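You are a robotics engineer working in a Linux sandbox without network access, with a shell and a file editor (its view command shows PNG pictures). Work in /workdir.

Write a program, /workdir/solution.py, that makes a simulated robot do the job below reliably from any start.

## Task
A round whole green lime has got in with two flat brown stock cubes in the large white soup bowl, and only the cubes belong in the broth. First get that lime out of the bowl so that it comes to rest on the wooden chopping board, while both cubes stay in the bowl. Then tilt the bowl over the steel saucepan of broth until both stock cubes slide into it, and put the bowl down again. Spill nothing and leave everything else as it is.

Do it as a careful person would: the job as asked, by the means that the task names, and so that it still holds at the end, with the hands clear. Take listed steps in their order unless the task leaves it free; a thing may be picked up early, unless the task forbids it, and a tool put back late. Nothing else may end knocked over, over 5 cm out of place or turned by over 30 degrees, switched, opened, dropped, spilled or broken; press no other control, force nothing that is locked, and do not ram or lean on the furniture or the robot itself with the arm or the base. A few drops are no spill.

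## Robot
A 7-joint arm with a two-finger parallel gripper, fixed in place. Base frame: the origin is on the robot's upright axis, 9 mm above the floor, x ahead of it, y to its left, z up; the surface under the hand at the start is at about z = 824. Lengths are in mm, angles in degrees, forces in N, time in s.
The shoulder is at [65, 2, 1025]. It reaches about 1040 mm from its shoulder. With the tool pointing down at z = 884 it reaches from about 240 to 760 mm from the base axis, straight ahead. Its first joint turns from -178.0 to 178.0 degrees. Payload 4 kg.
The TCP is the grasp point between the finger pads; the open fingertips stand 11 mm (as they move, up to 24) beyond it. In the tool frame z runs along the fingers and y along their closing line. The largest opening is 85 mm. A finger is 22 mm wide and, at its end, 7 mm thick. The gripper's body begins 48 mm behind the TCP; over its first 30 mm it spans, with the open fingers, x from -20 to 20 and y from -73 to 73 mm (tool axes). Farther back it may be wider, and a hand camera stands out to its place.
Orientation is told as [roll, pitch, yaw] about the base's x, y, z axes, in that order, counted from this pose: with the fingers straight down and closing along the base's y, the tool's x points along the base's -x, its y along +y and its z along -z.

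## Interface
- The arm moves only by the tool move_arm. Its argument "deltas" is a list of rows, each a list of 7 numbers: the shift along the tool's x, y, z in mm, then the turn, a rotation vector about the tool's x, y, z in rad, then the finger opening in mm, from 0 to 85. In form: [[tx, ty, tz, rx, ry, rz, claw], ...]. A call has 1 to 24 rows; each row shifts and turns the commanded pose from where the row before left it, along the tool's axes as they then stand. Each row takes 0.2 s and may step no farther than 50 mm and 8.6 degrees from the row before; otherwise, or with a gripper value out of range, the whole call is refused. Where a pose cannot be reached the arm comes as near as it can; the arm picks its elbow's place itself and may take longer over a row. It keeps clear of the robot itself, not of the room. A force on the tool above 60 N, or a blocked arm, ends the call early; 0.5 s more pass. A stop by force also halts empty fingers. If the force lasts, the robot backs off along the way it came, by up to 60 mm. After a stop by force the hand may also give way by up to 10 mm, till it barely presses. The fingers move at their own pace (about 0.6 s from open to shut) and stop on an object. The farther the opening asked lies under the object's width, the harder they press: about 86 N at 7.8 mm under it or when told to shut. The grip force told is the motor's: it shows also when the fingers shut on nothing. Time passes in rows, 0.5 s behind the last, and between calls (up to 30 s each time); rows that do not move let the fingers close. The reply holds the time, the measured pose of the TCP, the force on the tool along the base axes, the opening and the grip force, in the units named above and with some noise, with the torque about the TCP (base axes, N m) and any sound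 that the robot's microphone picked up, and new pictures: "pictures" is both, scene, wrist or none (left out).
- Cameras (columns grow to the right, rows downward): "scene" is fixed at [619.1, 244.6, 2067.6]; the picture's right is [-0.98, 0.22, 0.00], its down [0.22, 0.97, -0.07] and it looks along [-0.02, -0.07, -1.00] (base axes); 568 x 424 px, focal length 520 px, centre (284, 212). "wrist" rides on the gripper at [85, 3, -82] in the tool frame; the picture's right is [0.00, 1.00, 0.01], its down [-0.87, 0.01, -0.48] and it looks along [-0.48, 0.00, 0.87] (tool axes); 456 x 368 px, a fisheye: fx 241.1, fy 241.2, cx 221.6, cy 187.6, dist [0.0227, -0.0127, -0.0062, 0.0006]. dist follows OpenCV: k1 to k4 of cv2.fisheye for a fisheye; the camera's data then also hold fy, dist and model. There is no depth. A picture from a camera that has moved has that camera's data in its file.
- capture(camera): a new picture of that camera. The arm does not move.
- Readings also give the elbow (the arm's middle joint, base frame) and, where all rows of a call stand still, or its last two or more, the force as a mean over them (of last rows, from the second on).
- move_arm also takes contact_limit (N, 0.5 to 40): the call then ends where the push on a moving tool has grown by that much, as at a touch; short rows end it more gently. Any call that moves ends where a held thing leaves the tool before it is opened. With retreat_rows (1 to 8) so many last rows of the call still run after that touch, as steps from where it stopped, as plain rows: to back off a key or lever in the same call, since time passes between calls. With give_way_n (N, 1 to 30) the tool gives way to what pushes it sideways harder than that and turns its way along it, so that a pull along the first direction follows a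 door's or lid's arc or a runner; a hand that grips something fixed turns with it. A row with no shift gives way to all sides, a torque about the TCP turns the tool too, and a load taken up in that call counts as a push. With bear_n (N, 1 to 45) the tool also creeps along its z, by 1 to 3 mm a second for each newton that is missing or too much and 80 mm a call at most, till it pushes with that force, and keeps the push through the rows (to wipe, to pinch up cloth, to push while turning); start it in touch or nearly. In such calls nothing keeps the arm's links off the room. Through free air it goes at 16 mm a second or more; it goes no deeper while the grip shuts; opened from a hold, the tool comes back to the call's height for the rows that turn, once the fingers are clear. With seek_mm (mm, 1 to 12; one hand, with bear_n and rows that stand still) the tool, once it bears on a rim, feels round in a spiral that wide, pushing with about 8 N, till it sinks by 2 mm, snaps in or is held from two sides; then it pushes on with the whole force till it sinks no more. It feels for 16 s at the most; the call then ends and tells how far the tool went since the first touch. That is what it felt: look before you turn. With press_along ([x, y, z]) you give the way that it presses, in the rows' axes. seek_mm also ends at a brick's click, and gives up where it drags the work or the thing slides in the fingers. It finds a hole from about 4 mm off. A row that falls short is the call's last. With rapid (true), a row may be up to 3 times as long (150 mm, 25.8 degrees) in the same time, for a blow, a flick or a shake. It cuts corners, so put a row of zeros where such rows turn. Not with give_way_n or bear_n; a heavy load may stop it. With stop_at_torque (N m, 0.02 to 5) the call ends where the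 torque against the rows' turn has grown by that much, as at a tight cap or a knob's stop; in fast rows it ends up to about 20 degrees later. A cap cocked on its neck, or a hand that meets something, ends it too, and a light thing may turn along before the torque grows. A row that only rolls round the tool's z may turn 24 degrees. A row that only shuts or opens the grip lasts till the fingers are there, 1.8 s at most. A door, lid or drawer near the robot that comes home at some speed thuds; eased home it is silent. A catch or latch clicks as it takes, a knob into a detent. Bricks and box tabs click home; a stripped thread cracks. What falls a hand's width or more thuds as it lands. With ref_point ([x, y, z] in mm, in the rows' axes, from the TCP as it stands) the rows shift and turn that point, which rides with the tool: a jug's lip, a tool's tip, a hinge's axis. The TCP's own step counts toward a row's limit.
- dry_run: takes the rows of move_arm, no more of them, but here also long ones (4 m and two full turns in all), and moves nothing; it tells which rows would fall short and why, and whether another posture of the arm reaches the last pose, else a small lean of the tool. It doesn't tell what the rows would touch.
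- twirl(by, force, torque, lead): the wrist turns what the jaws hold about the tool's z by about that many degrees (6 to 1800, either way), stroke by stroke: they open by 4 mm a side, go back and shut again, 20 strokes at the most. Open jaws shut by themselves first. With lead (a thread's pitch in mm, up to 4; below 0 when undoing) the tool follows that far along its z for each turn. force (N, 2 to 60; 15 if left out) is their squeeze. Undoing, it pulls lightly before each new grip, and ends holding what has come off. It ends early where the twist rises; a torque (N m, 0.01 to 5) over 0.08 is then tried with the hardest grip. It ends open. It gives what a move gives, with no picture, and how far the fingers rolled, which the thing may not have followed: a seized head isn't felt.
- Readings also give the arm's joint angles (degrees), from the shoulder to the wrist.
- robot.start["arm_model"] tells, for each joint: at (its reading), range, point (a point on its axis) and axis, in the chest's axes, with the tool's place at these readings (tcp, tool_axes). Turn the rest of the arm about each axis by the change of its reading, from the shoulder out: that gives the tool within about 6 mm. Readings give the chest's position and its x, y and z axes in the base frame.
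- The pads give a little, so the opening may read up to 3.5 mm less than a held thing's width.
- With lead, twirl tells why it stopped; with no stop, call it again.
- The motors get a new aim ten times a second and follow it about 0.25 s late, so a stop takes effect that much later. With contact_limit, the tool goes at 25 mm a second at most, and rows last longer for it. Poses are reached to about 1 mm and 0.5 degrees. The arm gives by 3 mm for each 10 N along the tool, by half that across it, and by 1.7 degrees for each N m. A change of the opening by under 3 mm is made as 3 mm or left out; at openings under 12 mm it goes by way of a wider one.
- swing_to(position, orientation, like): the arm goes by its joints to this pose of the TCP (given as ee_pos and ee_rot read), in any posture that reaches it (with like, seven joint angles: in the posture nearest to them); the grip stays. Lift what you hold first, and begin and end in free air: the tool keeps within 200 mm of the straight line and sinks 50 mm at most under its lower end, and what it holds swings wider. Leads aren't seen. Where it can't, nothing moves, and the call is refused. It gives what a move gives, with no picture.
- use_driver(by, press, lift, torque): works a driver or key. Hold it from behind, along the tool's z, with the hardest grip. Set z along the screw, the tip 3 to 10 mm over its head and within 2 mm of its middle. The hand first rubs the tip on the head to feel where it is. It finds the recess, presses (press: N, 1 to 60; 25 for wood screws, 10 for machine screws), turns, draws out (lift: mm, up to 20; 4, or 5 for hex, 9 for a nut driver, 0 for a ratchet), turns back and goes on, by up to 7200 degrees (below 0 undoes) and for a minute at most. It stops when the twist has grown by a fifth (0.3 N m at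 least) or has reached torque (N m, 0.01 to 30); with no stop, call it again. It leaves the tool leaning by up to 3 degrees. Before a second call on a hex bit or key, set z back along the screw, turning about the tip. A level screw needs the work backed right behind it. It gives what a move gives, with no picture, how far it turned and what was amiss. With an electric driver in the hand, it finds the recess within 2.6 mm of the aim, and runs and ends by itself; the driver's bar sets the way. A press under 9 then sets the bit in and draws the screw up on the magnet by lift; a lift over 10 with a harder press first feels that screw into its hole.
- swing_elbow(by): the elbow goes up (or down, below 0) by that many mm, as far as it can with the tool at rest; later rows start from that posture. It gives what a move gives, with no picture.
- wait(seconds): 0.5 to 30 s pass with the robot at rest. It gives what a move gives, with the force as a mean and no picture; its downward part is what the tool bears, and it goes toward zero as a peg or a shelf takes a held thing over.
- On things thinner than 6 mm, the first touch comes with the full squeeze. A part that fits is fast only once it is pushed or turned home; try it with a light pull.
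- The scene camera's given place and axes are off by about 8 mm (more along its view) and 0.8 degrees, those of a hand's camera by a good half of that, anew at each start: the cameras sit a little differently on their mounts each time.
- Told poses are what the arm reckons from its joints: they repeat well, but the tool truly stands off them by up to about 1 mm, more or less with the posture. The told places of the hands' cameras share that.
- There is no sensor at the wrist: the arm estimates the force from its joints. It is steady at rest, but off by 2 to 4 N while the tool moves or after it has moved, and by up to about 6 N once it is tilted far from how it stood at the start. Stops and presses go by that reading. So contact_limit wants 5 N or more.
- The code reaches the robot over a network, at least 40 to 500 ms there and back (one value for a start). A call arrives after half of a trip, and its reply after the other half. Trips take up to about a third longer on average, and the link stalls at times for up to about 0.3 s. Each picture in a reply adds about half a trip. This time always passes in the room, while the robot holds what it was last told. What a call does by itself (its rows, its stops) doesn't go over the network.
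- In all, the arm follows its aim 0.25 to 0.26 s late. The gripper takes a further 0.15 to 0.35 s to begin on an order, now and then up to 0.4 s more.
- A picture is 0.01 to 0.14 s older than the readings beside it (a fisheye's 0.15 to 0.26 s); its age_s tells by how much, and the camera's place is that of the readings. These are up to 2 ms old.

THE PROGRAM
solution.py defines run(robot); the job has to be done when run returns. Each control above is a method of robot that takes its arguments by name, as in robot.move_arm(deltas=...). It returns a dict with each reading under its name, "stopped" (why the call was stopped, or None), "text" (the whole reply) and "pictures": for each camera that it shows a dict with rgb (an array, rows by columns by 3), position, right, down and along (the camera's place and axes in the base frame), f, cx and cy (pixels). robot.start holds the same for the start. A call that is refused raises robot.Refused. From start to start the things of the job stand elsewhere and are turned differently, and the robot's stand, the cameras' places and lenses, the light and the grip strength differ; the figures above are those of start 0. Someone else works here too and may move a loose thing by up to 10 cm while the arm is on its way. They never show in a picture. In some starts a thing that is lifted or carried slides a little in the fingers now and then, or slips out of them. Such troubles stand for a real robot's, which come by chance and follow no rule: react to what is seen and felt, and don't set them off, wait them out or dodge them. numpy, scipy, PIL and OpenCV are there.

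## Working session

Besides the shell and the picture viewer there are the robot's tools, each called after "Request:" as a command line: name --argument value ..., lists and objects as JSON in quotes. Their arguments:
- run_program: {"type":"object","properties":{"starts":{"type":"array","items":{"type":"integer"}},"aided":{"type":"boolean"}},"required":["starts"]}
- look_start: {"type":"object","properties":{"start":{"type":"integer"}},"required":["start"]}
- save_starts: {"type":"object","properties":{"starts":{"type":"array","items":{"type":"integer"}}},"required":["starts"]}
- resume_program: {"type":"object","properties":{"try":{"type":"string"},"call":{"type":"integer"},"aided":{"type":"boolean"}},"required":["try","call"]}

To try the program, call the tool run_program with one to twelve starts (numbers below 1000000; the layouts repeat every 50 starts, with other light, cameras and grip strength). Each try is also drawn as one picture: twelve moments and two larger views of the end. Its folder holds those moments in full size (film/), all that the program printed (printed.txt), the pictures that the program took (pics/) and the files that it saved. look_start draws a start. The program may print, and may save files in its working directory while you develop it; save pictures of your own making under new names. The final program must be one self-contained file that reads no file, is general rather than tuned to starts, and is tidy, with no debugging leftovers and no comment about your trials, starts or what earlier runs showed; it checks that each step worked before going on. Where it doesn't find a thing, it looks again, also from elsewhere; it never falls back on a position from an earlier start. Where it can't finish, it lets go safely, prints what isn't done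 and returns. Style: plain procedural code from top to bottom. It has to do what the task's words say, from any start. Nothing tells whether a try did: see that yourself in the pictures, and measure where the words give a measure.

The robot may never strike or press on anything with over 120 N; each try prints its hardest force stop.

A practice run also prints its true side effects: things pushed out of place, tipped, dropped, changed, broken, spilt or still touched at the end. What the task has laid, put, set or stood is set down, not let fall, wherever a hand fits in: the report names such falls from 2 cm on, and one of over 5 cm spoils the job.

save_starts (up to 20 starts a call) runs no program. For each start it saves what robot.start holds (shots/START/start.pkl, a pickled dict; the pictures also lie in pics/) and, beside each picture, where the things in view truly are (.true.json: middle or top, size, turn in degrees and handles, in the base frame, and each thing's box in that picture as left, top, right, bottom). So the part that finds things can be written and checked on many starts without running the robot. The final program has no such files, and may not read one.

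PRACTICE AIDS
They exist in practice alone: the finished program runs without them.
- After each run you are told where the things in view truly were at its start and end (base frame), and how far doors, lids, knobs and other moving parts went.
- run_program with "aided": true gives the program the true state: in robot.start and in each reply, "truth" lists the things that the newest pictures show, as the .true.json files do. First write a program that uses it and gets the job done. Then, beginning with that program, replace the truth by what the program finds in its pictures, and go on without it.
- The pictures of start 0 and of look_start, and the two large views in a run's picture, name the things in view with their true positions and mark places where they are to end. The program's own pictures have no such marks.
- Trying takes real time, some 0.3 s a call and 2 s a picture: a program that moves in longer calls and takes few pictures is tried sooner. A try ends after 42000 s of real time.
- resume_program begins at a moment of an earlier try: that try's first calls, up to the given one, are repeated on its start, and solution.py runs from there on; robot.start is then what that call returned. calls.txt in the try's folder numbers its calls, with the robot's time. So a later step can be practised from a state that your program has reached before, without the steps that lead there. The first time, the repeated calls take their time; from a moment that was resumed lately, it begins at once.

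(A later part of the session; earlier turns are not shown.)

```bash
cd /workdir && cat build.sh && cat p1_vision.py
```

```text
cat p1_vision.py p2_motion.py p3_steps.py > sol.py
if [ "$1" = final ]; then cp sol.py solution.py; else cat sol.py dev.py $1 > solution.py; fi
python3 -c "import solution"
"""Move the lime from the soup bowl to the board, then pour the stock cubes into the saucepan.

Lengths are in mm and angles in degrees, in the base frame unless said otherwise.
A rim is an array [x, y, z, radius]; a pose is a pair (position, rotation matrix).
"""
from types import SimpleNamespace

import cv2
import numpy as np
from scipy import ndimage
from scipy.optimize import least_squares
from scipy.spatial.transform import Rotation, Slerp

UP = np.array([0.0, 0.0, 1.0])
TOOL_DOWN = np.diag([-1.0, 1.0, -1.0])

# Rough sizes to search with; the true ones are measured.
BOWL_RADIUS = 70.0
LIME_RADIUS = 23.0

# Proportions, in radii of the bowl's rim.
BOWL_HEIGHT = 0.91
BOWL_FOOT = 0.43
BOWL_FOCUS = 0.09       # the wall is part of a sphere whose middle lies this far over the rim
CUBE_TOP = 0.28         # over the counter, as they lie in the bowl
BOARD_HEIGHT = 0.30
PAN_RADIUS = 1.305
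PAN_HEIGHT = 1.48

OPEN = 85.0
FINGER_TIP = 24.0       # beyond the TCP, with the fingers shut
WRIST_REACH = 714.0     # from the shoulder, with the elbow still bent
WRIST_NEAR = 285.0      # and with the elbow not yet folded up
LIME_TOUCH = 0.8        # N: the fingers have met the lime
LIME_GRIP = 2.1         # N: enough to hold it
LIME_MARGIN = 11.0      # opening beyond the lime's width
LIME_ROOM = 30.0        # bare wood needed round the lime's place
WALL_LEAN = 24.5        # of the bowl's wall where it is gripped
RIM_DEPTH = 42.0        # fingertips down the bowl's wall
RIM_OPENING = 30.0


class Unfinished(Exception):
    """The job cannot be carried on."""


# ---------------------------------------------------------------- geometry

def norm(v):
    return np.linalg.norm(v, axis=-1)


def unit(v):
    return v / np.maximum(norm(v), 1e-9)[..., None]


def heading(angle):
    a = np.radians(angle)
    return np.stack([np.cos(a), np.sin(a), 0 * a], axis=-1)


def angle_of(v):
    return np.degrees(np.arctan2(v[1], v[0]))


def turn(axis, angle):
    return Rotation.from_rotvec(unit(np.asarray(axis, float)) * np.radians(angle)).as_matrix()


def turn_between(a, b):
    """Rotation vector from a to b, in a's axes."""
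    return Rotation.from_matrix(a.T @ b).as_rotvec()


def at_height(point, z):
    return np.array([point[0], point[1], z], float)


def wall_radius(radius, depth):
    """The bowl's outer radius at a depth under its rim."""
    focus = BOWL_FOCUS * radius
    squared = radius ** 2 + focus ** 2 - (np.maximum(depth, 0) + focus) ** 2
    return np.sqrt(np.maximum(squared, (BOWL_FOOT * radius) ** 2))


def bowl_shell(radius):
    """Points on the bowl's outside, from the middle of its rim."""
    spokes = heading(np.arange(0.0, 360.0, 10.0))
    return np.concatenate([wall_radius(radius, depth) * spokes - depth * UP
                           for depth in np.linspace(0, BOWL_HEIGHT * radius, 9)])


# ---------------------------------------------------------------- cameras

def camera(pic, mount=None):
    """Place and axes (as rows) of a picture's camera, corrected for how it sits on its mount."""
    mount = pic["mount"] if mount is None else mount
    axes = np.array([pic["right"], pic["down"], pic["along"]], float)
    place = np.asarray(pic["position"], float) + mount[:3] @ axes
    return place, Rotation.from_rotvec(mount[3:]).as_matrix() @ axes


def project(pic, points, mount=None):
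    place, axes = camera(pic, mount)
    q = (points - place) @ axes.T
    off = np.maximum(np.hypot(q[..., 0], q[..., 1]), 1e-9)
    theta = np.arctan2(off, q[..., 2])
    if "dist" in pic:
        radial = theta * np.polyval([*pic["dist"][::-1], 1.0], np.minimum(theta, 1.5) ** 2)
    else:
        radial = np.tan(np.minimum(theta, 1.5))
    return np.stack([pic["cx"] - 0.5 + pic["f"] * radial * q[..., 0] / off,
                     pic["cy"] - 0.5 + pic.get("fy", pic["f"]) * radial * q[..., 1] / off], axis=-1)


def colours(pic, points):
    """White-balanced colours at a grid of points, and which of them the picture covers."""
    uv = project(pic, points).astype(np.float32)
    rgb = np.asarray(pic["rgb"], np.float32) * pic["gain"].astype(np.float32)
    rows, columns = rgb.shape[:2]
    inside = (uv >= 1).all(axis=-1) & (uv[..., 0] < columns - 2) & (uv[..., 1] < rows - 2)
    return cv2.remap(rgb, uv, None, cv2.INTER_LINEAR, borderMode=cv2.BORDER_REPLICATE), inside


def level_grid(centre, half, cell):
    steps = np.arange(-half, half + cell / 2, cell)
    x, y = np.meshgrid(steps, steps)
    return np.stack([x, y, 0 * x], axis=-1) + centre[:3]


def ring_grid(centre, radii, count=120):
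    spokes = heading(np.arange(count) * 360.0 / count)
    return centre[:3] + spokes[:, None, :] * np.asarray(radii)[None, :, None]


def sight_lines(pic, points):
    """Unit directions to points, in the camera's own axes."""
    place, axes = camera(pic)
    return unit((points - place) @ axes.T)


def is_green(rgb):
    r, g, b = np.moveaxis(rgb, -1, 0)
    return (g - b > 0.24 * (g + b) + 3) & (g > 0.96 * r)


def is_brown(rgb, depth=0.14):
    r, g, b = np.moveaxis(rgb, -1, 0)
    return (r - b > depth * (r + b) + 3) & (r > 1.12 * g)


# ---------------------------------------------------------------- rims

def disc_mean(image, outer, inner=0.0):
    reach = int(outer) + 1
    distance = np.hypot(*np.mgrid[-reach:reach + 1, -reach:reach + 1])
    kernel = ((distance <= outer) & (distance >= inner)).astype(np.float32)
    return cv2.filter2D(image.astype(np.float32), -1, kernel / kernel.sum(), borderType=cv2.BORDER_CONSTANT)


def ring_score(image, inside, radius, signed):
    """For each centre, how well edges follow a circle; signed ones must be brighter within."""
    image = cv2.GaussianBlur(image, (0, 0), 0.8)
    gy, gx = np.gradient(image)
    slope = (gx + 1j * gy) * inside
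    reach = int(radius) + 3
    y, x = np.mgrid[-reach:reach + 1, -reach:reach + 1]
    weight = np.exp(-0.5 * ((np.hypot(x, y) - radius) / 0.9) ** 2)
    order = 1 if signed else 2
    edges = np.exp(1j * order * np.angle(-slope)) * np.abs(slope) / (np.abs(slope) + 3.0)
    kernel = np.exp(1j * order * np.arctan2(y, x)) * weight / weight.sum()
    return sum(cv2.filter2D(part(edges).astype(np.float32), -1, part(kernel).astype(np.float32),
                            borderType=cv2.BORDER_CONSTANT) for part in (np.real, np.imag))


def paleness(rgb):
    return rgb @ np.array([0.7, 0.7, -0.4], np.float32)


def spot_bowl(pic, around, half, radius, scales=(1.0,), with_lime=False):
    """Score and rim of the best pale circle near a point; its apparent size tells its height."""
    cell = 3.0 if half > 300 else 2.0
    grid = level_grid(around, half, cell)
    rgb, inside = colours(pic, grid)
    place = camera(pic)[0]
    best = (0.0, None)
    for scale in scales:
        size = radius * scale / cell
        score = ring_score(paleness(rgb), inside, size, signed=True)
        if with_lime:
            score *= np.minimum(disc_mean(is_green(rgb) & inside, 0.9 * size) / 0.04, 1.0)
        peak = np.unravel_index(score.argmax(), score.shape)
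        if score[peak] > best[0]:
            best = (score[peak], np.append(place + (grid[peak] - place) / scale, radius))
    return best


def spot_pan(pic, around, half, radius):
    """Score and rim of the best two-edged circle with brown broth in it near a point."""
    cell, lip = 2.0, 6.0
    grid = level_grid(around, half, cell)
    rgb, inside = colours(pic, grid)
    score = np.mean([ring_score(rgb[..., 2].copy(), inside, size / cell, signed=False)
                     for size in (radius, radius - lip)], axis=0)
    score *= np.minimum(disc_mean(is_brown(rgb) & inside, 0.85 * radius / cell) / 0.2, 1.0)
    peak = np.unravel_index(score.argmax(), score.shape)
    return score[peak], np.append(grid[peak], radius)


def trace_rim(pic, rim):
    """Points of the bowl's outer edge in the rim's plane, and the rim fitted to them."""
    for band in (6.0, 3.0):
        radii = rim[3] + np.arange(-band, band + 0.05, 0.1)
        grid = ring_grid(rim, radii)
        rgb, inside = colours(pic, grid)
        fall = -ndimage.gaussian_filter1d(paleness(rgb), 6, axis=1, order=1, mode="nearest")
        strong = inside.all(axis=1) & (fall.max(axis=1) > 0.25 * np.median(fall.max(axis=1)))
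        points = grid[np.arange(len(grid)), fall.argmax(axis=1)][strong]
        if len(points) < 30:
            return points, rim
        fit = least_squares(lambda c: norm(points[:, :2] - c[:2]) - c[2], rim[[0, 1, 3]],
                            loss="cauchy", f_scale=0.6)
        rim = np.array([fit.x[0], fit.x[1], rim[2], fit.x[2]])
    return points[np.abs(fit.fun) < 1.5], rim


def fit_rim_and_mount(views, rim):
    """One rim and the hand camera's mount error from (picture, sight lines) pairs; also the misfit."""
    spread = np.array([4.0, 4.0, 8.0, 0.007, 0.007, 0.007])

    def misses(v):
        result = []
        for pic, lines in views:
            place, axes = camera(pic, v[4:10] * spread)
            rays = lines @ axes
            offset = (place + rays * ((v[2] - place[2]) / rays[:, 2:]) - v[:3])[:, :2]
            twice = 2 * np.arctan2(offset[:, 1], offset[:, 0])
            oval = v[10] * np.cos(twice) + v[11] * np.sin(twice)
            blur = v[12] * (place[2] - v[2]) / pic["f"]
            result.append(norm(offset) - v[3] - oval - blur)
        return result

    fit = least_squares(lambda v: np.concatenate([*misses(v), v[4:12], 3 * v[12:]]),
                        np.append(rim, np.zeros(9)))
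    misfit = max(np.sqrt(np.mean(miss ** 2)) for miss in misses(fit.x))
    return fit.x[:4], fit.x[4:10] * spread, misfit


# ---------------------------------------------------------------- lime, cubes and board

def lime_outlines(pic, around, half, cell=0.6):
    """Round green patches of a lime's size in a level plane, as (middle, outline), nearest first."""
    grid = level_grid(around, half, cell)
    rgb, inside = colours(pic, grid)
    green = ndimage.binary_fill_holes(is_green(rgb) & inside).astype(np.uint8)
    brush = cv2.getStructuringElement(cv2.MORPH_ELLIPSE, (int(18 / cell) | 1,) * 2)
    green = cv2.morphologyEx(green, cv2.MORPH_OPEN, brush)
    found = []
    for contour in cv2.findContours(green, cv2.RETR_EXTERNAL, cv2.CHAIN_APPROX_NONE)[0]:
        outline = grid[contour[:, 0, 1], contour[:, 0, 0]]
        middle = outline.mean(axis=0)
        ray = middle - camera(pic)[0]
        area = cv2.contourArea(contour)
        size = cell * np.sqrt(area * abs(ray[2]) / norm(ray) / np.pi) / LIME_RADIUS
        if 0.7 < size < 1.5 and area > 0.85 * cv2.contourArea(cv2.convexHull(contour)):
            found.append((middle, outline[::max(1, len(outline) // 60)]))
    return sorted(found, key=lambda patch: norm(patch[0] - around[:3]))


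def fit_lime(views, middle):
    """The spheroid that the sight lines of several views graze."""
    def misses(v):
        axis = turn(heading(v[5] - 90), v[6]) @ heading(v[5])
        squash = np.eye(3) + (1 / v[4] - 1) * np.outer(axis, axis)
        result = []
        for pic, lines in views:
            place, axes = camera(pic)
            rays = lines @ axes @ squash
            result.append(norm(np.cross(rays, (v[:3] - place) @ squash)) / norm(rays) - v[3])
        return np.concatenate(result)

    fits = [least_squares(lambda v: np.append(misses(v), [40 * (v[4] - 1.18), v[6] / 30]),
                          [*middle, LIME_RADIUS, 1.18, yaw, 0.0], loss="soft_l1", f_scale=0.5,
                          x_scale=[1, 1, 1, 1, 0.05, 10, 10]) for yaw in (0.0, 60.0, 120.0)]
    v = min(fits, key=lambda fit: fit.cost).x
    return {"middle": v[:3], "radius": v[3], "yaw": v[5], "slope": v[6],
            "misfit": np.percentile(np.abs(misses(v)), 75)}


def count_cubes(pic, rim):
    """Number of cubes in the standing bowl, by the brown area."""
    grid = level_grid(rim[:3] - 0.65 * rim[3] * UP, rim[3], 1.0)
    rgb, inside = colours(pic, grid)
    brown = is_brown(rgb) & inside & (norm(grid[..., :2] - rim[:2]) < 0.75 * rim[3])
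    return int(np.ceil(ndimage.binary_opening(brown, iterations=2).sum() / (0.115 * rim[3] ** 2) - 0.25))


def shows_spill(before, after, pan):
    """Whether a brown patch has turned up beside the pan between two pictures from one place."""
    grid = level_grid(pan, 2 * pan[3], 1.0)
    rgb, inside = colours(after, grid)
    old = ndimage.binary_dilation(is_brown(colours(before, grid)[0], 0.1), iterations=4)
    beside = inside & (norm(grid[..., :2] - pan[:2]) > pan[3])
    return ndimage.binary_opening(is_brown(rgb, 0.22) & beside & ~old, iterations=3).any()


def bare_wood(pic, around, half):
    """A level grid of points and each one's distance from the nearest that is not bare board."""
    cell = 2.0
    grid = level_grid(around, half, cell)
    rgb, inside = colours(pic, grid)
    rgb = cv2.GaussianBlur(rgb, (0, 0), 1.0) + 1.0
    labels, count = ndimage.label(ndimage.binary_opening(is_brown(rgb) & inside, iterations=3))
    if count == 0:
        return grid, np.zeros(inside.shape)
    board = labels == 1 + np.argmax(ndimage.sum(rgb[..., 2], labels, range(1, count + 1)))
    tint = np.log(np.stack([rgb[..., 0] / rgb[..., 1], rgb[..., 1] / rgb[..., 2], rgb[..., 1]], axis=-1))
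    alike = (np.abs(tint - np.median(tint[board], axis=0)) < [0.12, 0.2, 0.6]).all(axis=-1)
    taken = ndimage.binary_opening(~(alike & ndimage.binary_dilation(board, iterations=2)))
    return grid, cell * ndimage.distance_transform_edt(np.pad(~taken, 1))[1:-1, 1:-1]


def board_shift(before, after, around):
    """How far the pattern of wood round a point has moved between two pictures."""
    cell, wide, narrow = 2.0, 210, 90
    wood = [is_brown(colours(pic, level_grid(around, half, cell))[0]).astype(np.float32)
            for pic, half in ((before, wide), (after, narrow))]
    best = cv2.minMaxLoc(cv2.matchTemplate(*wood, cv2.TM_SQDIFF))[2]
    return norm(cell * np.array(best) - (wide - narrow))


def lies_on_board(pic, lime, board_z):
    foot = lime["middle"] - lime["radius"] * UP
    grid, room = bare_wood(pic, at_height(foot, board_z), 200)
    around = np.abs(norm(grid[..., :2] - foot[:2]) - 1.6 * lime["radius"]) < 4
    return abs(foot[2] - board_z) < 11 and np.mean(room[around] > 0) > 0.6


# ---------------------------------------------------------------- the bowl in the hand
# The bowl's own frame lies in the middle of its rim, with z up and x away from the gripped side.
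# A slip is [sag, twist, swivel, sideways, outwards]: turns about the tool's x, y, z and shifts along its y, z.

def bowl_in_tool(radius, slip):
    """The bowl's pose in the tool's frame after one slip, or after each of many."""
    slip = np.asarray(slip, float)
    attitude = (turn([0, 1, 0], -WALL_LEAN) @ turn(UP, -90) @ TOOL_DOWN).T
    centre = attitude @ [radius + 2.5, 0.0, 0.0] - (RIM_DEPTH - FINGER_TIP) * UP
    pinch = 15.0 * UP
    turned = Rotation.from_euler("xzy", slip[..., [0, 2, 1]], degrees=True).as_matrix()
    return turned @ (centre - pinch) + pinch + slip[..., 2:] * [0, 1, 1], turned @ attitude


def bowl_edges(radius, slips, eye):
    """For each slip: points on the rim and the outline, a step across the edge at each, and which show."""
    centres, attitudes = bowl_in_tool(radius, slips)
    centres, axis = centres[:, None, :], attitudes[:, None, :, 2]
    circle = heading(np.arange(0.0, 360.0, 7.5))
    spokes = circle @ attitudes.swapaxes(1, 2)
    rim = centres + (radius - 0.5) * spokes

    focus = centres + BOWL_FOCUS * radius * axis
    ratio = radius / norm(eye - focus)[..., None]
    to_eye = unit(eye - focus)
    side = unit(np.cross(axis, to_eye))
    around = circle[:, :1] * side + circle[:, 1:2] * np.cross(to_eye, side)
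    grazed = ratio * to_eye + np.sqrt(np.maximum(1 - ratio ** 2, 0)) * around
    outline = focus + radius * grazed
    depth = ((centres - outline) * axis).sum(axis=-1) / radius

    points = np.concatenate([rim, outline], axis=1)
    across = np.concatenate([unit(np.cross(np.cross(axis, spokes), rim - eye)), grazed], axis=1)
    exists = np.concatenate([np.ones(depth.shape, bool), (depth > 0.05) & (depth < 0.8)], axis=1)
    return points, across, exists & ~behind_fingers(points, eye)


def behind_fingers(points, eye):
    """Which points of the tool's frame the nearly shut fingers hide from the hand camera."""
    rays = points - eye
    crossing = eye + rays * ((11 - eye[0]) / np.minimum(rays[..., :1], -1e-6))
    span = 15 + 1.3 * np.maximum(-8 - crossing[..., 2], 0)
    return (points[..., 0] < 11) & (crossing[..., 2] < FINGER_TIP) & (np.abs(crossing[..., 1]) < span)


def fit_slip(pic, tool, radius, last):
    """The slip whose bowl edges best match the hand camera's picture, and how well they do."""
    grey = cv2.GaussianBlur(np.asarray(pic["rgb"], np.float32)[..., :2].mean(axis=-1), (0, 0), 1.2)
    gy, gx = np.gradient(grey)
    slope = gx + 1j * gy
    edges = np.exp(2j * np.angle(slope)) * np.abs(slope) ** 2 / (np.abs(slope) ** 2 + 4.0)
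    fields = {blur: ndimage.gaussian_filter(edges, blur) for blur in (4.0, 2.5, 1.0)}

    def match(slips, blur):
        points, across, shown = bowl_edges(radius, slips, (camera(pic)[0] - tool[0]) @ tool[1])
        uv, beside = project(pic, tool[0] + np.array([points, points + across]) @ tool[1].T)
        seen = ndimage.map_coordinates(fields[blur], [uv[..., 1], uv[..., 0]], order=1)
        agreement = (seen * np.exp(-2j * np.angle((beside - uv) @ [1, 1j]))).real
        return (agreement * shown).sum(axis=1) / (shown.sum(axis=1) + 10)

    def refine(slip):
        draws = np.random.default_rng(0)
        for blur, spread in ((4.0, 3.0), (2.5, 2.0), (2.5, 1.5), (1.0, 1.2), (1.0, 0.8), (1.0, 0.5), (1.0, 0.3)):
            slips = np.vstack([slip, slip + spread * draws.standard_normal((200, 5))])
            scores = match(slips, blur) - 4e-4 * (slips[:, 2:4] ** 2).sum(axis=1)
            slip = slips[scores.argmax()]
        return scores.max(), slip

    best = refine(last)
    if best[0] < 0.55:
        slips = np.mgrid[-4:61:4, -64:65:4, 0:1, 0:1, -4:25:4].reshape(5, -1).T.astype(float)
        seeds = slips[np.argsort(match(slips, 4.0))[-10:]]
        best = max([best, *map(refine, seeds)], key=lambda found: found[0])
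    return best


def shows_cubes(pic, centre, attitude, radius):
    """Whether anything brown is seen through the held bowl's opening."""
    opening = ring_grid(np.zeros(3), radius * np.sqrt(np.linspace(0.01, 0.8, 60)))
    rgb, inside = colours(pic, centre + opening @ attitude.T)
    return np.mean(is_brown(rgb) & inside) > 0.004
```

```bash
cd /workdir && cat p2_motion.py
```

```text
# ---------------------------------------------------------------- the arm

def begin(robot):
    """Everything that the steps share."""
    start = robot.start
    model = start["arm_model"]
    job = SimpleNamespace(robot=robot, reading=start, claw=OPEN, holding=None, pictures={},
                          mount=np.zeros(6), gains={"scene": np.ones(3), "wrist": np.ones(3)})
    job.shoulder = np.add(start["chest position"], np.dot(model["point"][1], start["chest axes"]))
    job.hand_length = norm(np.subtract(model["tcp"], model["point"][5]))
    keep_pictures(job, start)
    job.early = list(job.pictures.values())
    position, rotation = tool_pose(job)
    job.camera_offset = (job.pictures["wrist"]["position"] - position) @ rotation
    return job


def keep_pictures(job, reply):
    """Pictures share their camera's mount and gain arrays, so later corrections reach them too."""
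    for name, pic in (reply.get("pictures") or {}).items():
        mount = job.mount if name == "wrist" else np.zeros(6)
        job.pictures[name] = dict(pic, mount=mount, gain=job.gains[name])


def capture(job, name):
    keep_pictures(job, job.robot.capture(camera=name))
    return job.pictures[name]


def tool_pose(job):
    rotation = Rotation.from_euler("xyz", job.reading["ee_rot"], degrees=True).as_matrix()
    return np.array(job.reading["ee_pos"], float), rotation @ TOOL_DOWN


def bearing(job, point):
    return angle_of(point[:3] - job.shoulder)


def stretch(job, pose):
    """Distance from the shoulder to the wrist."""
    return norm(pose[0] - job.hand_length * pose[1][:, 2] - job.shoulder)


def drawn_in(job, pose):
    """The pose, shifted towards the robot on its level as far as the reach demands."""
    wrist = pose[0] - job.hand_length * pose[1][:, 2] - job.shoulder
    excess = norm(wrist[:2]) - np.sqrt(WRIST_REACH ** 2 - wrist[2] ** 2)
    return pose[0] - max(excess, 0.0) * heading(angle_of(wrist)), pose[1]


def tip_length(opening):
    """How far the fingertips stand beyond the TCP."""
    return np.interp(opening, [0, 30, 45, 60, 72, 85], [FINGER_TIP, 23.5, 22, 19, 16, 11])


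def rows_through(job, positions, rotations):
    position, rotation = tool_pose(job)
    rows = []
    for target, attitude in zip(positions, rotations):
        rows.append([*((target - position) @ rotation).tolist(), *turn_between(rotation, attitude).tolist(), job.claw])
        position, rotation = target, attitude
    return rows


def send(job, rows, **options):
    """One call of the arm; tells whether all its rows ran."""
    job.reading = job.robot.move_arm(deltas=rows, **options)
    keep_pictures(job, job.reading)
    return not job.reading["stopped"] and "out of reach" not in job.reading["text"]


def move(job, poses, step=36.0, spin=6.5, claw=None, pictures="none", **options):
    """Go through the poses at up to so many mm and degrees a row; tells whether the last one was reached.

    With a thing in the hand, the arm speeds up and slows down gradually.
    """
    if claw is not None:
        job.claw = float(np.clip(claw, 0.0, OPEN))
    positions, rotations = map(np.array, zip(tool_pose(job), *poses))
    turns = np.degrees([norm(turn_between(a, b)) for a, b in zip(rotations, rotations[1:])])
    lengths = np.maximum(norm(np.diff(positions, axis=0)) / step, turns / spin) + 1e-6
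    marks = np.append(0.0, np.cumsum(lengths))
    attitude_at = Slerp(marks, Rotation.from_matrix(rotations))
    ramp = 3 if job.holding and "contact_limit" not in options else 0
    stages = np.linspace(0.0, marks[-1], int(np.ceil(marks[-1] / (23 - ramp))) + 1)
    for first, last in zip(stages, stages[1:]):
        count = np.arange(1, np.ceil(last - first) + ramp + 1)
        speeds = np.minimum(np.minimum(count, count[::-1]), ramp + 1)
        along = np.minimum(first + (last - first) * np.cumsum(speeds) / speeds.sum(), marks[-1])
        places = np.transpose([np.interp(along, marks, coordinate) for coordinate in positions.T])
        rows = rows_through(job, places, attitude_at(along).as_matrix())
        shown = pictures if last == stages[-1] else "none"
        if not send(job, rows + [[0.0] * 6 + [job.claw]] * (shown != "none"), pictures=shown, **options):
            if shown != pictures:
                capture(job, pictures)
            return False
    position, rotation = tool_pose(job)
    return norm(position - positions[-1]) < 6 and np.degrees(norm(turn_between(rotation, rotations[-1]))) < 3


def set_claw(job, opening, rows=2, **options):
    job.claw = float(np.clip(opening, 0.0, OPEN))
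    send(job, [[0.0] * 6 + [job.claw]] * rows, **options)


def travel(job, pose, **options):
    """Go to a pose by a way that stays as high as its higher end."""
    position, rotation = tool_pose(job)
    way = [pose]
    if norm(pose[0][:2] - position[:2]) > 100:
        if pose[0][2] > position[2] + 20:
            corner = (at_height(position, pose[0][2]), rotation)
        else:
            corner = (at_height(pose[0], position[2]), pose[1])
        if stretch(job, corner) < WRIST_REACH:
            way.insert(0, corner)
    return move(job, way, **options)


def back_off(job, distance, step=15, **options):
    position, rotation = tool_pose(job)
    return move(job, [(position - distance * rotation[:, 2], rotation)], step=step, **options)


def lower_to_touch(job, pose, limit, beyond):
    """Lower the held thing until it bears, to at most `beyond` under the pose; an early touch is tried again."""
    for _ in range(3):
        move(job, [(pose[0] - beyond * UP, pose[1])], step=2.5, contact_limit=limit)
        if tool_pose(job)[0][2] < pose[0][2] + 4:
            return


def view_pose(job, target, height, yaw=0.0, roll=0.0, aside=0.0):
    """Tool pose with the hand camera over a target, leaning back as far as the reach demands."""
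    out = bearing(job, target)
    upright = turn(UP, out - 90 + yaw) @ TOOL_DOWN
    eye = height * (UP + 0.2 * upright[:, 0]) + aside * upright[:, 1]
    for lean in range(0, 50, 5):
        back = turn(heading(out + 90), -lean)
        rotation = back @ upright @ turn([1, 0, 0], roll)
        pose = (target[:3] + back @ eye - rotation @ job.camera_offset, rotation)
        if stretch(job, pose) < WRIST_REACH - 10:
            break
    return pose


def look_at(job, target, height, **view):
    travel(job, view_pose(job, target, height, **view), pictures="wrist",
           claw=None if job.holding else OPEN)
    return job.pictures["wrist"]


def swing_over(job, target, height):
    """Like look_at, but by the joints and into the working posture, with the elbow up."""
    position, rotation = view_pose(job, target, height)
    orientation = Rotation.from_matrix(rotation @ TOOL_DOWN).as_euler("xyz", degrees=True)
    try:
        job.reading = job.robot.swing_to(position=position.tolist(), orientation=orientation.tolist(),
                                         like=[float(bearing(job, target)), 10, 0, 70, 0, 100, 90])
    except job.robot.Refused:
        return look_at(job, target, height)
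    set_claw(job, OPEN, rows=1, pictures="wrist")
    return job.pictures["wrist"]
```

```bash
cd /workdir && sed -n 1,330p p3_steps.py
```

```text
# ---------------------------------------------------------------- finding the bowl and the pan

def search_bowl(job):
    """Rough rim of the bowl with the lime in it; its white also sets the cameras' colour balance."""
    below = tool_pose(job)[0] - 310 * UP
    out = bearing(job, below)
    for side in (None, 0, 45, -45):
        if side is not None:
            swing_over(job, at_height(job.shoulder + 380 * heading(out + side), below[2]), 380)
            capture(job, "scene")
        found = {}
        for name, pic in job.pictures.items():
            score, rim = spot_bowl(pic, below, 600, BOWL_RADIUS, np.arange(0.8, 1.25, 0.03), with_lime=True)
            if score > 0.5:
                found[name] = rim
                balance_white(pic, rim)
        if found:
            return found.get("wrist", found.get("scene"))
    raise Unfinished("no white bowl with a lime in it is to be seen")


def balance_white(pic, rim):
    rgb, inside = colours(pic, ring_grid(rim, rim[3] * np.linspace(0.75, 0.95, 10)))
    usable = inside & ((rgb / pic["gain"]).max(axis=-1) < 250)
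    if usable.sum() > 100:
        white = np.median(rgb[usable], axis=0)
        pic["gain"] *= white.mean() / white


def measure_bowl(job):
    """Measure the bowl's rim, and with it the hand camera's mount, from four views."""
    rim = search_bowl(job)
    job.early.append(swing_over(job, rim, 340))
    job.early.append(capture(job, "scene"))
    for _ in range(4):
        views = []
        for height, view in ((340, {}), (200, dict(yaw=-80, roll=-22, aside=-50)),
                             (200, dict(yaw=-80, roll=22, aside=50)), (165, {})):
            pic = look_at(job, rim, height, **view)
            score, seen = spot_bowl(pic, rim, 220, rim[3], np.arange(0.85, 1.16, 0.025), with_lime=True)
            if score < 0.45:
                break
            edge, rim = trace_rim(pic, seen)
            if len(edge) < 50:
                break
            views.append((pic, sight_lines(pic, edge)))
        else:
            fitted, mount, misfit = fit_rim_and_mount(views, rim)
            if misfit < 0.9 and abs(fitted[3] / BOWL_RADIUS - 1) < 0.15:
                job.bowl, job.mount[:] = fitted, mount
                job.counter_z = fitted[2] - BOWL_HEIGHT * fitted[3]
                job.board_z = job.counter_z + BOARD_HEIGHT * fitted[3]
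                balance_white(pic, fitted)
                return
    raise Unfinished("the bowl could not be measured")


def locate_bowl(job):
    """Look down on the standing bowl and update its place; gives the picture."""
    height = 175
    for _ in range(6):
        pic = look_at(job, job.bowl, height)
        score, seen = spot_bowl(pic, job.bowl, height + 40, job.bowl[3])
        if score < 0.45:
            height = 330
            continue
        seen = trace_rim(pic, seen)[1]
        moved = norm(seen[:2] - job.bowl[:2])
        job.bowl[:2] = seen[:2]
        if moved < 20 and height == 175:
            return pic
        height = 175
    raise Unfinished("the bowl is not to be seen standing on the counter")


def locate_pan(job):
    """Find the saucepan and confirm its place from two views that agree."""
    radius = PAN_RADIUS * job.bowl[3]
    level = at_height(job.bowl, job.counter_z + PAN_HEIGHT * job.bowl[3])
    for side in (None, 35, 0, -35, 70):
        if side is None:
            pictures = [capture(job, "scene"), *job.early]
        else:
            ahead = at_height(job.shoulder + 560 * heading(bearing(job, level) + side), level[2])
            pictures = [look_at(job, ahead, 330), capture(job, "scene")]
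        sightings = (spot_pan(pic, level, 700, radius) for pic in pictures)
        rough = next((rim for score, rim in sightings if score > 0.42), None)
        if rough is None:
            continue
        scores, rims = zip(*(spot_pan(look_at(job, rough, 250, aside=aside), rough, 240, radius)
                             for aside in (-70, 50)))
        if min(scores) > 0.42 and norm(rims[1] - rims[0]) < 16:
            job.pan = rims[1]
            return
    raise Unfinished("the saucepan is not to be seen")


# ---------------------------------------------------------------- the lime

def was_there_before(job, middle):
    """Whether a green thing outside the bowl is one of those that lay there from the start."""
    if norm(middle[:2] - job.bowl[:2]) < 0.7 * job.bowl[3]:
        return False
    return any(norm(patch[0] - middle) < 32 for pic in job.early for patch in lime_outlines(pic, middle, 70, 1.5))


def sight_lime(job, pic, around, half):
    """Middle and outline of our lime in a picture, or None."""
    patches = lime_outlines(pic, around, half, 0.6 if half < 200 else 2.0)
    return next((patch for patch in patches if not was_there_before(job, patch[0])), None)


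def search_lime(job, near):
    near = at_height(near, job.board_z + 12)
    for shift in (0, 200, -200):
        pic = look_at(job, near + shift * heading(bearing(job, near) + 90), 360)
        patch = sight_lime(job, pic, near, 450) or sight_lime(job, capture(job, "scene"), near, 600)
        if patch:
            return patch[0]
    raise Unfinished("the lime is not to be seen")


def measure_lime(job, near):
    """Place, size and axis of the lime from two views that agree."""
    for _ in range(5):
        views = []
        for aside in (-55, 55):
            pic = look_at(job, near, 195, aside=aside)
            patch = sight_lime(job, pic, near, 130)
            if patch is None:
                near = search_lime(job, near)
                break
            near = patch[0]
            views.append((pic, sight_lines(pic, patch[1])))
        else:
            lime = fit_lime(views, near)
            if lime["misfit"] < 1.2 and 12 < lime["middle"][2] - job.counter_z < 75:
                return lime
    raise Unfinished("the lime could not be measured")


def room_at_bowl(job, pose, opening, within):
    """Least gap between the bowl's wall and the hand on its way along its axis to a pose."""
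    outer, tip = opening / 2 + 7, tip_length(opening)
    corners = np.array([(sx * x, sy * y, z - back) for sx in (-1, 1) for sy in (-1, 1) for back in (0, 15, 30, 45)
                        for x, y, z in ((11, outer, tip), (11, outer + 8, tip - 35), (20, 70, -48))])
    points = pose[0] + corners @ pose[1].T - job.bowl[:3]
    wall = wall_radius(job.bowl[3], -points[:, 2])
    off_axis = norm(points[:, :2])
    return np.maximum(wall - 4 - off_axis if within else off_axis - wall - 6, points[:, 2]).min()


def plan_lime_grasp(job, lime):
    """Tool pose and width for a deep grip across the lime's waist, or as near to that as the bowl allows."""
    to_bowl = job.bowl[:2] - lime["middle"][:2]
    within = norm(to_bowl) < 0.7 * job.bowl[3]
    deepest = lime["middle"][2] - job.counter_z - CUBE_TOP * job.bowl[3] - 2 if within else lime["radius"] - 7
    easy = bearing(job, lime["middle"]) - 120
    choices = []
    for skew, penalty in ((0, 0), (12, 1.5), (-12, 1.5), (25, 5), (-25, 5), (90, 8)):
        yaw = easy + (lime["yaw"] + skew - easy + 90) % 180 - 90
        width = 2 * lime["radius"] * norm(heading(skew) * [1.0, 1.22, 0.0])
        for lean in (0, 8, 15) if within else (0, -10, -20, -30):
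            rotation = turn(heading(angle_of(to_bowl) + 90), lean) @ turn(UP, yaw) @ TOOL_DOWN
            for depth in np.clip([8, 10, 12, 14, 16], 0, max(deepest, 8)):
                pose = (lime["middle"] - (tip_length(width) - depth) * rotation[:, 2], rotation)
                room = min(room_at_bowl(job, pose, width + LIME_MARGIN, within), 2.5)
                choices.append((room + 0.4 * depth - penalty - 0.05 * abs(lean), pose, width))
    return max(choices, key=lambda choice: choice[0])[1:]


def squeeze_lime(job, width):
    """Close in fine steps, each by way of a wider opening, until the lime is just held.

    Asked for more than about a millimetre under the lime's width, the jaws may bruise it.
    """
    opening = width + 3.5
    while opening > width - 6:
        set_claw(job, opening, rows=1)
        force = job.reading["grip_force"]
        if force > LIME_GRIP:
            return True
        set_claw(job, opening + 4.5, rows=1)
        opening -= 0.25 if force > LIME_TOUCH else 0.5
    return False


def grip_lime(job, lime):
    """Go down round the lime, if it still lies where it did, and grip it; tells whether that worked."""
    (position, rotation), width = plan_lime_grasp(job, lime)
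    above = (position - 75 * rotation[:, 2], rotation)
    if not travel(job, above, claw=width + LIME_MARGIN, pictures="wrist"):
        return False
    patch = sight_lime(job, job.pictures["wrist"], lime["middle"], 130)
    if patch is None or norm(patch[0] - lime["middle"]) > 6:
        return False
    move(job, [(position, rotation)], step=5, contact_limit=6)
    if norm(tool_pose(job)[0] - position) < 6 and squeeze_lime(job, width):
        job.holding, job.lime_grasp = "lime", tool_pose(job)
        return True
    set_claw(job, width + LIME_MARGIN)
    move(job, [above], step=15)
    return False


def holds_lime(job):
    """Whether the fingers feel the lime, or the newest picture shows it between them."""
    position, rotation = tool_pose(job)
    rgb = colours(job.pictures["wrist"], level_grid(position + 8 * rotation[:, 2], 9, 1.0))[0]
    return job.reading["grip_force"] > LIME_GRIP or is_green(rgb).mean() > 0.7


def free_spot(job, pic, around, half):
    """The roomiest bare place on the board within reach, and its room."""
    grid, room = bare_wood(pic, at_height(around, job.board_z), half)
    distance = stretch(job, (grid + 70 * UP, TOOL_DOWN))
    merit = np.where(distance < WRIST_REACH, np.minimum(room, 60) - 0.03 * distance, -np.inf)
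    best = np.unravel_index(merit.argmax(), merit.shape)
    return grid[best], room[best]


def find_board(job):
    """A bare place on the chopping board, and the picture from close by that confirms it."""
    for side in (None, 0, -35, 35):
        if side is None:
            pictures = job.early
        else:
            ahead = at_height(job.shoulder + 560 * heading(bearing(job, job.bowl) + side), job.board_z)
            pictures = [look_at(job, ahead, 380)]
        spot, room = max((free_spot(job, pic, job.bowl, 560) for pic in pictures), key=lambda found: found[1])
        if room > 20:
            pic = look_at(job, spot, 280)
            spot, room = free_spot(job, pic, spot, 300)
            if room > LIME_ROOM:
                return spot, pic
    raise Unfinished("no bare place on a chopping board is to be seen")


def carry_lime(job, lime, spot, board_picture):
    """Lift the lime just over the bowl's rim, carry it low and set it down, unless it slips out."""
    position, rotation = job.lime_grasp
    stand = lime["radius"] + 1 + norm(position - lime["middle"])
    over_rim = at_height(position - 30 * rotation[:, 2], job.bowl[2] + stand + 12)
    beyond_rim = norm(spot[:2] - position[:2]).clip(0, 100) * heading(angle_of(spot - position))
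    way = [(position - 30 * rotation[:, 2], rotation), (over_rim, rotation), (over_rim + beyond_rim, rotation)]
    for _ in range(4):
        rotation = turn(UP, bearing(job, spot) - 90) @ TOOL_DOWN
        way += [(spot + (stand + height) * UP, rotation) for height in (35, 20)]
        arrived = move(job, way, step=22, pictures="wrist")
        if not holds_lime(job):
            job.holding = None
            return
        if arrived and board_shift(board_picture, job.pictures["wrist"], spot + 100 * rotation[:, 0]) < 12:
            lower_to_touch(job, (spot + stand * UP, rotation), limit=7, beyond=4)
            release_lime(job)
            return
        back_off(job, 60)
        spot, board_picture = find_board(job)
        way = [(spot + (stand + 80) * UP, rotation)]
    raise Unfinished("the lime could not be set down on the board")


def release_lime(job):
    """Open in two steps, so that the lime settles between the fingers."""
    width = job.reading["width"]
    set_claw(job, width + 5, rows=4)
    set_claw(job, width + 15, rows=3)
    job.holding = None


def bring_lime_to_board(job, near):
    """Move the lime, from wherever it lies, until it is seen at rest on the board; gives the lime."""
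    board = None
    for _ in range(8):
        lime = measure_lime(job, near)
        near = lime["middle"]
        if lies_on_board(job.pictures["wrist"], lime, job.board_z):
            return lime
        board = board or find_board(job)
        if norm(near[:2] - job.bowl[:2]) < 220:
            locate_bowl(job)
        if grip_lime(job, lime):
            carry_lime(job, lime, *board)
            near = at_height(tool_pose(job)[0], job.board_z + lime["radius"])
            back_off(job, 55)
    raise Unfinished("the lime did not come to rest on the board")


# ---------------------------------------------------------------- the bowl

def tool_for(job, centre, attitude):
    """The tool's pose that gives the held bowl this pose."""
    offset, turned = bowl_in_tool(job.bowl[3], job.slip)
    rotation = attitude @ turned.T
    return centre - rotation @ offset, rotation


def bowl_pose(job):
    offset, turned = bowl_in_tool(job.bowl[3], job.slip)
    position, rotation = tool_pose(job)
    return position + rotation @ offset, rotation @ turned


def holds_bowl(job):
    return job.reading["grip_force"] > 2.0 and job.reading["width"] > 1.5


def check_grip(job, twist_limit=15):
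    """Update the bowl's slip from the newest picture; tells whether the hold is still good."""
    if not holds_bowl(job):
        return False
    score, slip = fit_slip(job.pictures["wrist"], tool_pose(job), job.bowl[3], job.slip)
    if score > 0.45:
        job.slip = slip
    return job.reading["width"] < job.wall + 3 and abs(job.slip[0]) < 14 and abs(job.slip[1]) < twist_limit


def firmly_held(job):
    """Whether the bowl sits in the fingers much as it was gripped."""
    return check_grip(job) and job.reading["width"] > 0.6 * job.wall and job.slip[4] < 12


def standing_pose(job, height=0.0):
    """The tool's pose for the level bowl over its place, with the grip as near to the robot as the elbow allows."""
    for swing in range(20, 100, 5):
        position, rotation = tool_for(job, job.bowl[:3], turn(UP, bearing(job, job.bowl) - swing))
        if stretch(job, (position, rotation)) > WRIST_NEAR:
            break
    return position + height * UP, rotation
```

```bash
cd /workdir && sed -n '331,$p' p3_steps.py
```

```text
def pick_bowl(job):
    """Grip the bowl's wall, if it still stands where it did, and lift it a little; tells whether that worked."""
    job.slip = np.zeros(5)
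    position, rotation = standing_pose(job)
    above = (position - 75 * rotation[:, 2], rotation)
    if not travel(job, above, claw=RIM_OPENING, pictures="wrist"):
        return False
    seen = spot_bowl(job.pictures["wrist"], job.bowl, 200, job.bowl[3])[1]
    if seen is None or norm(seen[:2] - job.bowl[:2]) > 8:
        return False
    move(job, [(position, rotation)], step=5, contact_limit=7)
    if norm(tool_pose(job)[0] - position) < 3:
        set_claw(job, 0)
    if not holds_bowl(job) or job.reading["width"] > 18:
        set_claw(job, RIM_OPENING)
        move(job, [above], step=15)
        return False
    job.holding, job.wall = "bowl", job.reading["width"]
    return move(job, [(position + 30 * UP, rotation)], step=8, pictures="wrist") and firmly_held(job)


def carry_to_pan(job):
    """Bring the level bowl over the pan, until the hand camera shows the pan where it is expected."""
    height = job.pan[2] + 145
    way = [standing_pose(job, height - 25 - job.bowl[2])]
    short = 25
    for _ in range(4):
        out = bearing(job, job.pan)
        centre = at_height(job.pan, height) - 35 * heading(out + 90) - short * heading(out)
        pose = drawn_in(job, tool_for(job, centre, turn(UP, out - 15)))
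        if not (move(job, way + [pose], step=20, pictures="wrist") and firmly_held(job)):
            return False
        way = []
        score, seen = spot_pan(job.pictures["wrist"], job.pan, 240, job.pan[3])
        if score < 0.28:
            short += 50
        elif norm(seen[:2] - job.pan[:2]) > 14:
            job.pan[:2] = seen[:2]
        else:
            return True
    job.pan = None
    return False


def pouring_pose(job, tilt, lip_side):
    """The tool's pose for a tilt of the bowl, with the lip over the pan and bowl and hand clear of it.

    The lip lies `lip_side` from the point opposite the grip. The bowl swings round as it tips, which
    keeps the wrist on the robot's side, and draws its lip back, as the cubes leave with some speed.
    """
    pan, radius = job.pan[:3], job.bowl[3]
    flow = bearing(job, pan) - np.interp(tilt, [0, 60, 100], [60, 105, 115])
    attitude = turn(heading(flow + 90), tilt) @ turn(UP, flow + lip_side)
    lip = pan + np.interp(tilt, [0, 50, 72, 100, 125], [55, 0, -25, -25, -10]) * heading(flow)
    centre = lip - radius * attitude @ heading(-lip_side)
    position, rotation = tool_for(job, centre, attitude)
    lowest = (centre + bowl_shell(radius) @ attitude.T)[:, 2].min()
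    wrist = position[2] - job.hand_length * rotation[2, 2]
    gap = np.interp(tilt, [0, 70], [40, 16])
    return position + max(pan[2] + gap - lowest, pan[2] + 50 - wrist) * UP, rotation


def choose_lip_side(job):
    """The nearer the lip lies opposite the grip, the less the bowl twists, but the farther the arm stretches."""
    for lip_side in (30, 45, 60, 75):
        poses = [pouring_pose(job, tilt, lip_side) for tilt in (65, 85, 105)]
        if all(norm(drawn_in(job, pose)[0] - pose[0]) < 25 for pose in poses):
            return lip_side
    raise Unfinished("the saucepan is out of reach")


def tilt_bowl(job, start, end, lip_side, spin):
    tilts = np.linspace(start, end, int(abs(end - start) / 5) + 2)
    way = [drawn_in(job, pouring_pose(job, tilt, lip_side)) for tilt in tilts]
    return move(job, way, step=15, spin=spin, pictures="wrist")


def pour(job):
    """Tip the bowl in stages until it looks empty or the hold gives, then level it again."""
    lip_side = choose_lip_side(job)
    tilt = 0
    for goal, spin in ((40, 5), (70, 4), (86, 2.5), (102, 2.5), (114, 2.5), (125, 2.5)):
        arrived = tilt_bowl(job, tilt, goal, lip_side, spin)
        good = check_grip(job, twist_limit=30)
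        centre, attitude = bowl_pose(job)
        tilt = min(np.degrees(np.arccos(attitude[2, 2])), goal)
        if not (arrived and good):
            break
        if tilt > 95 and not shows_cubes(job.pictures["wrist"], centre, attitude, job.bowl[3]):
            break
    if holds_bowl(job):
        position, rotation = tool_pose(job)
        lift = 0.8 * max(job.slip[0], 0) * UP
        job.slip[0] = 0.0
        way = [pouring_pose(job, back, lip_side) for back in np.linspace(tilt, 0, 12)[1:]]
        move(job, [drawn_in(job, (place + lift, turned)) for place, turned in [(position, rotation), *way]],
             step=20, spin=6.5, pictures="wrist")


def put_bowl_down(job):
    """Set the bowl back where it stood and let go of it.

    The wrist makes up for a turn in the fingers, but a sag rights itself as the counter takes the weight.
    """
    for height, step in ((max(tool_pose(job)[0][2] - job.bowl[2], 45), 20), (45, 20), (16, 10)):
        check_grip(job)
        if not holds_bowl(job):
            break
        height = max(height, min(16 + job.slip[0], 45))
        job.slip[:2] = np.clip(job.slip[:2], [-20, -40], [0, 25])
        move(job, [standing_pose(job, height)], step=step, spin=4, pictures="wrist")
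    if holds_bowl(job):
        lower_to_touch(job, standing_pose(job), limit=10, beyond=12)
    release_bowl(job)


def release_bowl(job):
    """Open and draw out slowly, as the wall may cling to a finger; once more if the bowl comes along."""
    set_claw(job, job.reading["width"] + 8)
    set_claw(job, RIM_OPENING)
    job.holding = None
    down = tool_pose(job)
    back_off(job, 30, step=1, pictures="wrist")
    if spot_bowl(job.pictures["wrist"], job.bowl, 150, job.bowl[3])[0] < 0.38:
        move(job, [down], step=5, contact_limit=7)
        back_off(job, 30, step=0.7)
    back_off(job, 45)


def pour_cubes(job):
    job.pan = None
    tipped = False
    for _ in range(8):
        if job.pan is None:
            locate_pan(job)
            viewpoint, before = tool_pose(job), job.pictures["wrist"]
        if count_cubes(locate_bowl(job), job.bowl) == 0:
            break
        if pick_bowl(job) and carry_to_pan(job):
            pour(job)
            tipped = True
        if job.holding:
            put_bowl_down(job)
    else:
        raise Unfinished("there are still cubes in the bowl")
    if not tipped:
        raise Unfinished("the bowl was empty before it was tipped")
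    travel(job, viewpoint, pictures="wrist")
    if shows_spill(before, job.pictures["wrist"], job.pan):
        raise Unfinished("something like a cube now lies beside the saucepan")


# ---------------------------------------------------------------- the job

def clear_hand(job):
    """Put back whatever is still held, and raise the hand over the work."""
    if job.holding == "bowl":
        put_bowl_down(job)
    elif job.holding == "lime":
        position, rotation = job.lime_grasp
        travel(job, (at_height(position, job.bowl[2] + 65), rotation), step=20)
        lower_to_touch(job, job.lime_grasp, limit=7, beyond=0)
        release_lime(job)
    position, rotation = tool_pose(job)
    height = max(position[2], job.robot.start["ee_pos"][2] - 80)
    move(job, [drawn_in(job, (at_height(position, height), rotation))], step=25)


def run(robot):
    job = begin(robot)
    undone = "the lime is not on the board and the cubes are not in the saucepan"
    try:
        measure_bowl(job)
        lime = bring_lime_to_board(job, job.bowl[:3] - 0.4 * job.bowl[3] * UP)
        undone = "the cubes are not both in the saucepan"
        pour_cubes(job)
        undone = "the lime has not stayed on the board"
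        bring_lime_to_board(job, lime["middle"])
    except (Unfinished, robot.Refused) as reason:
        print(f"Not done: {undone} ({reason}).")
    clear_hand(job)
```

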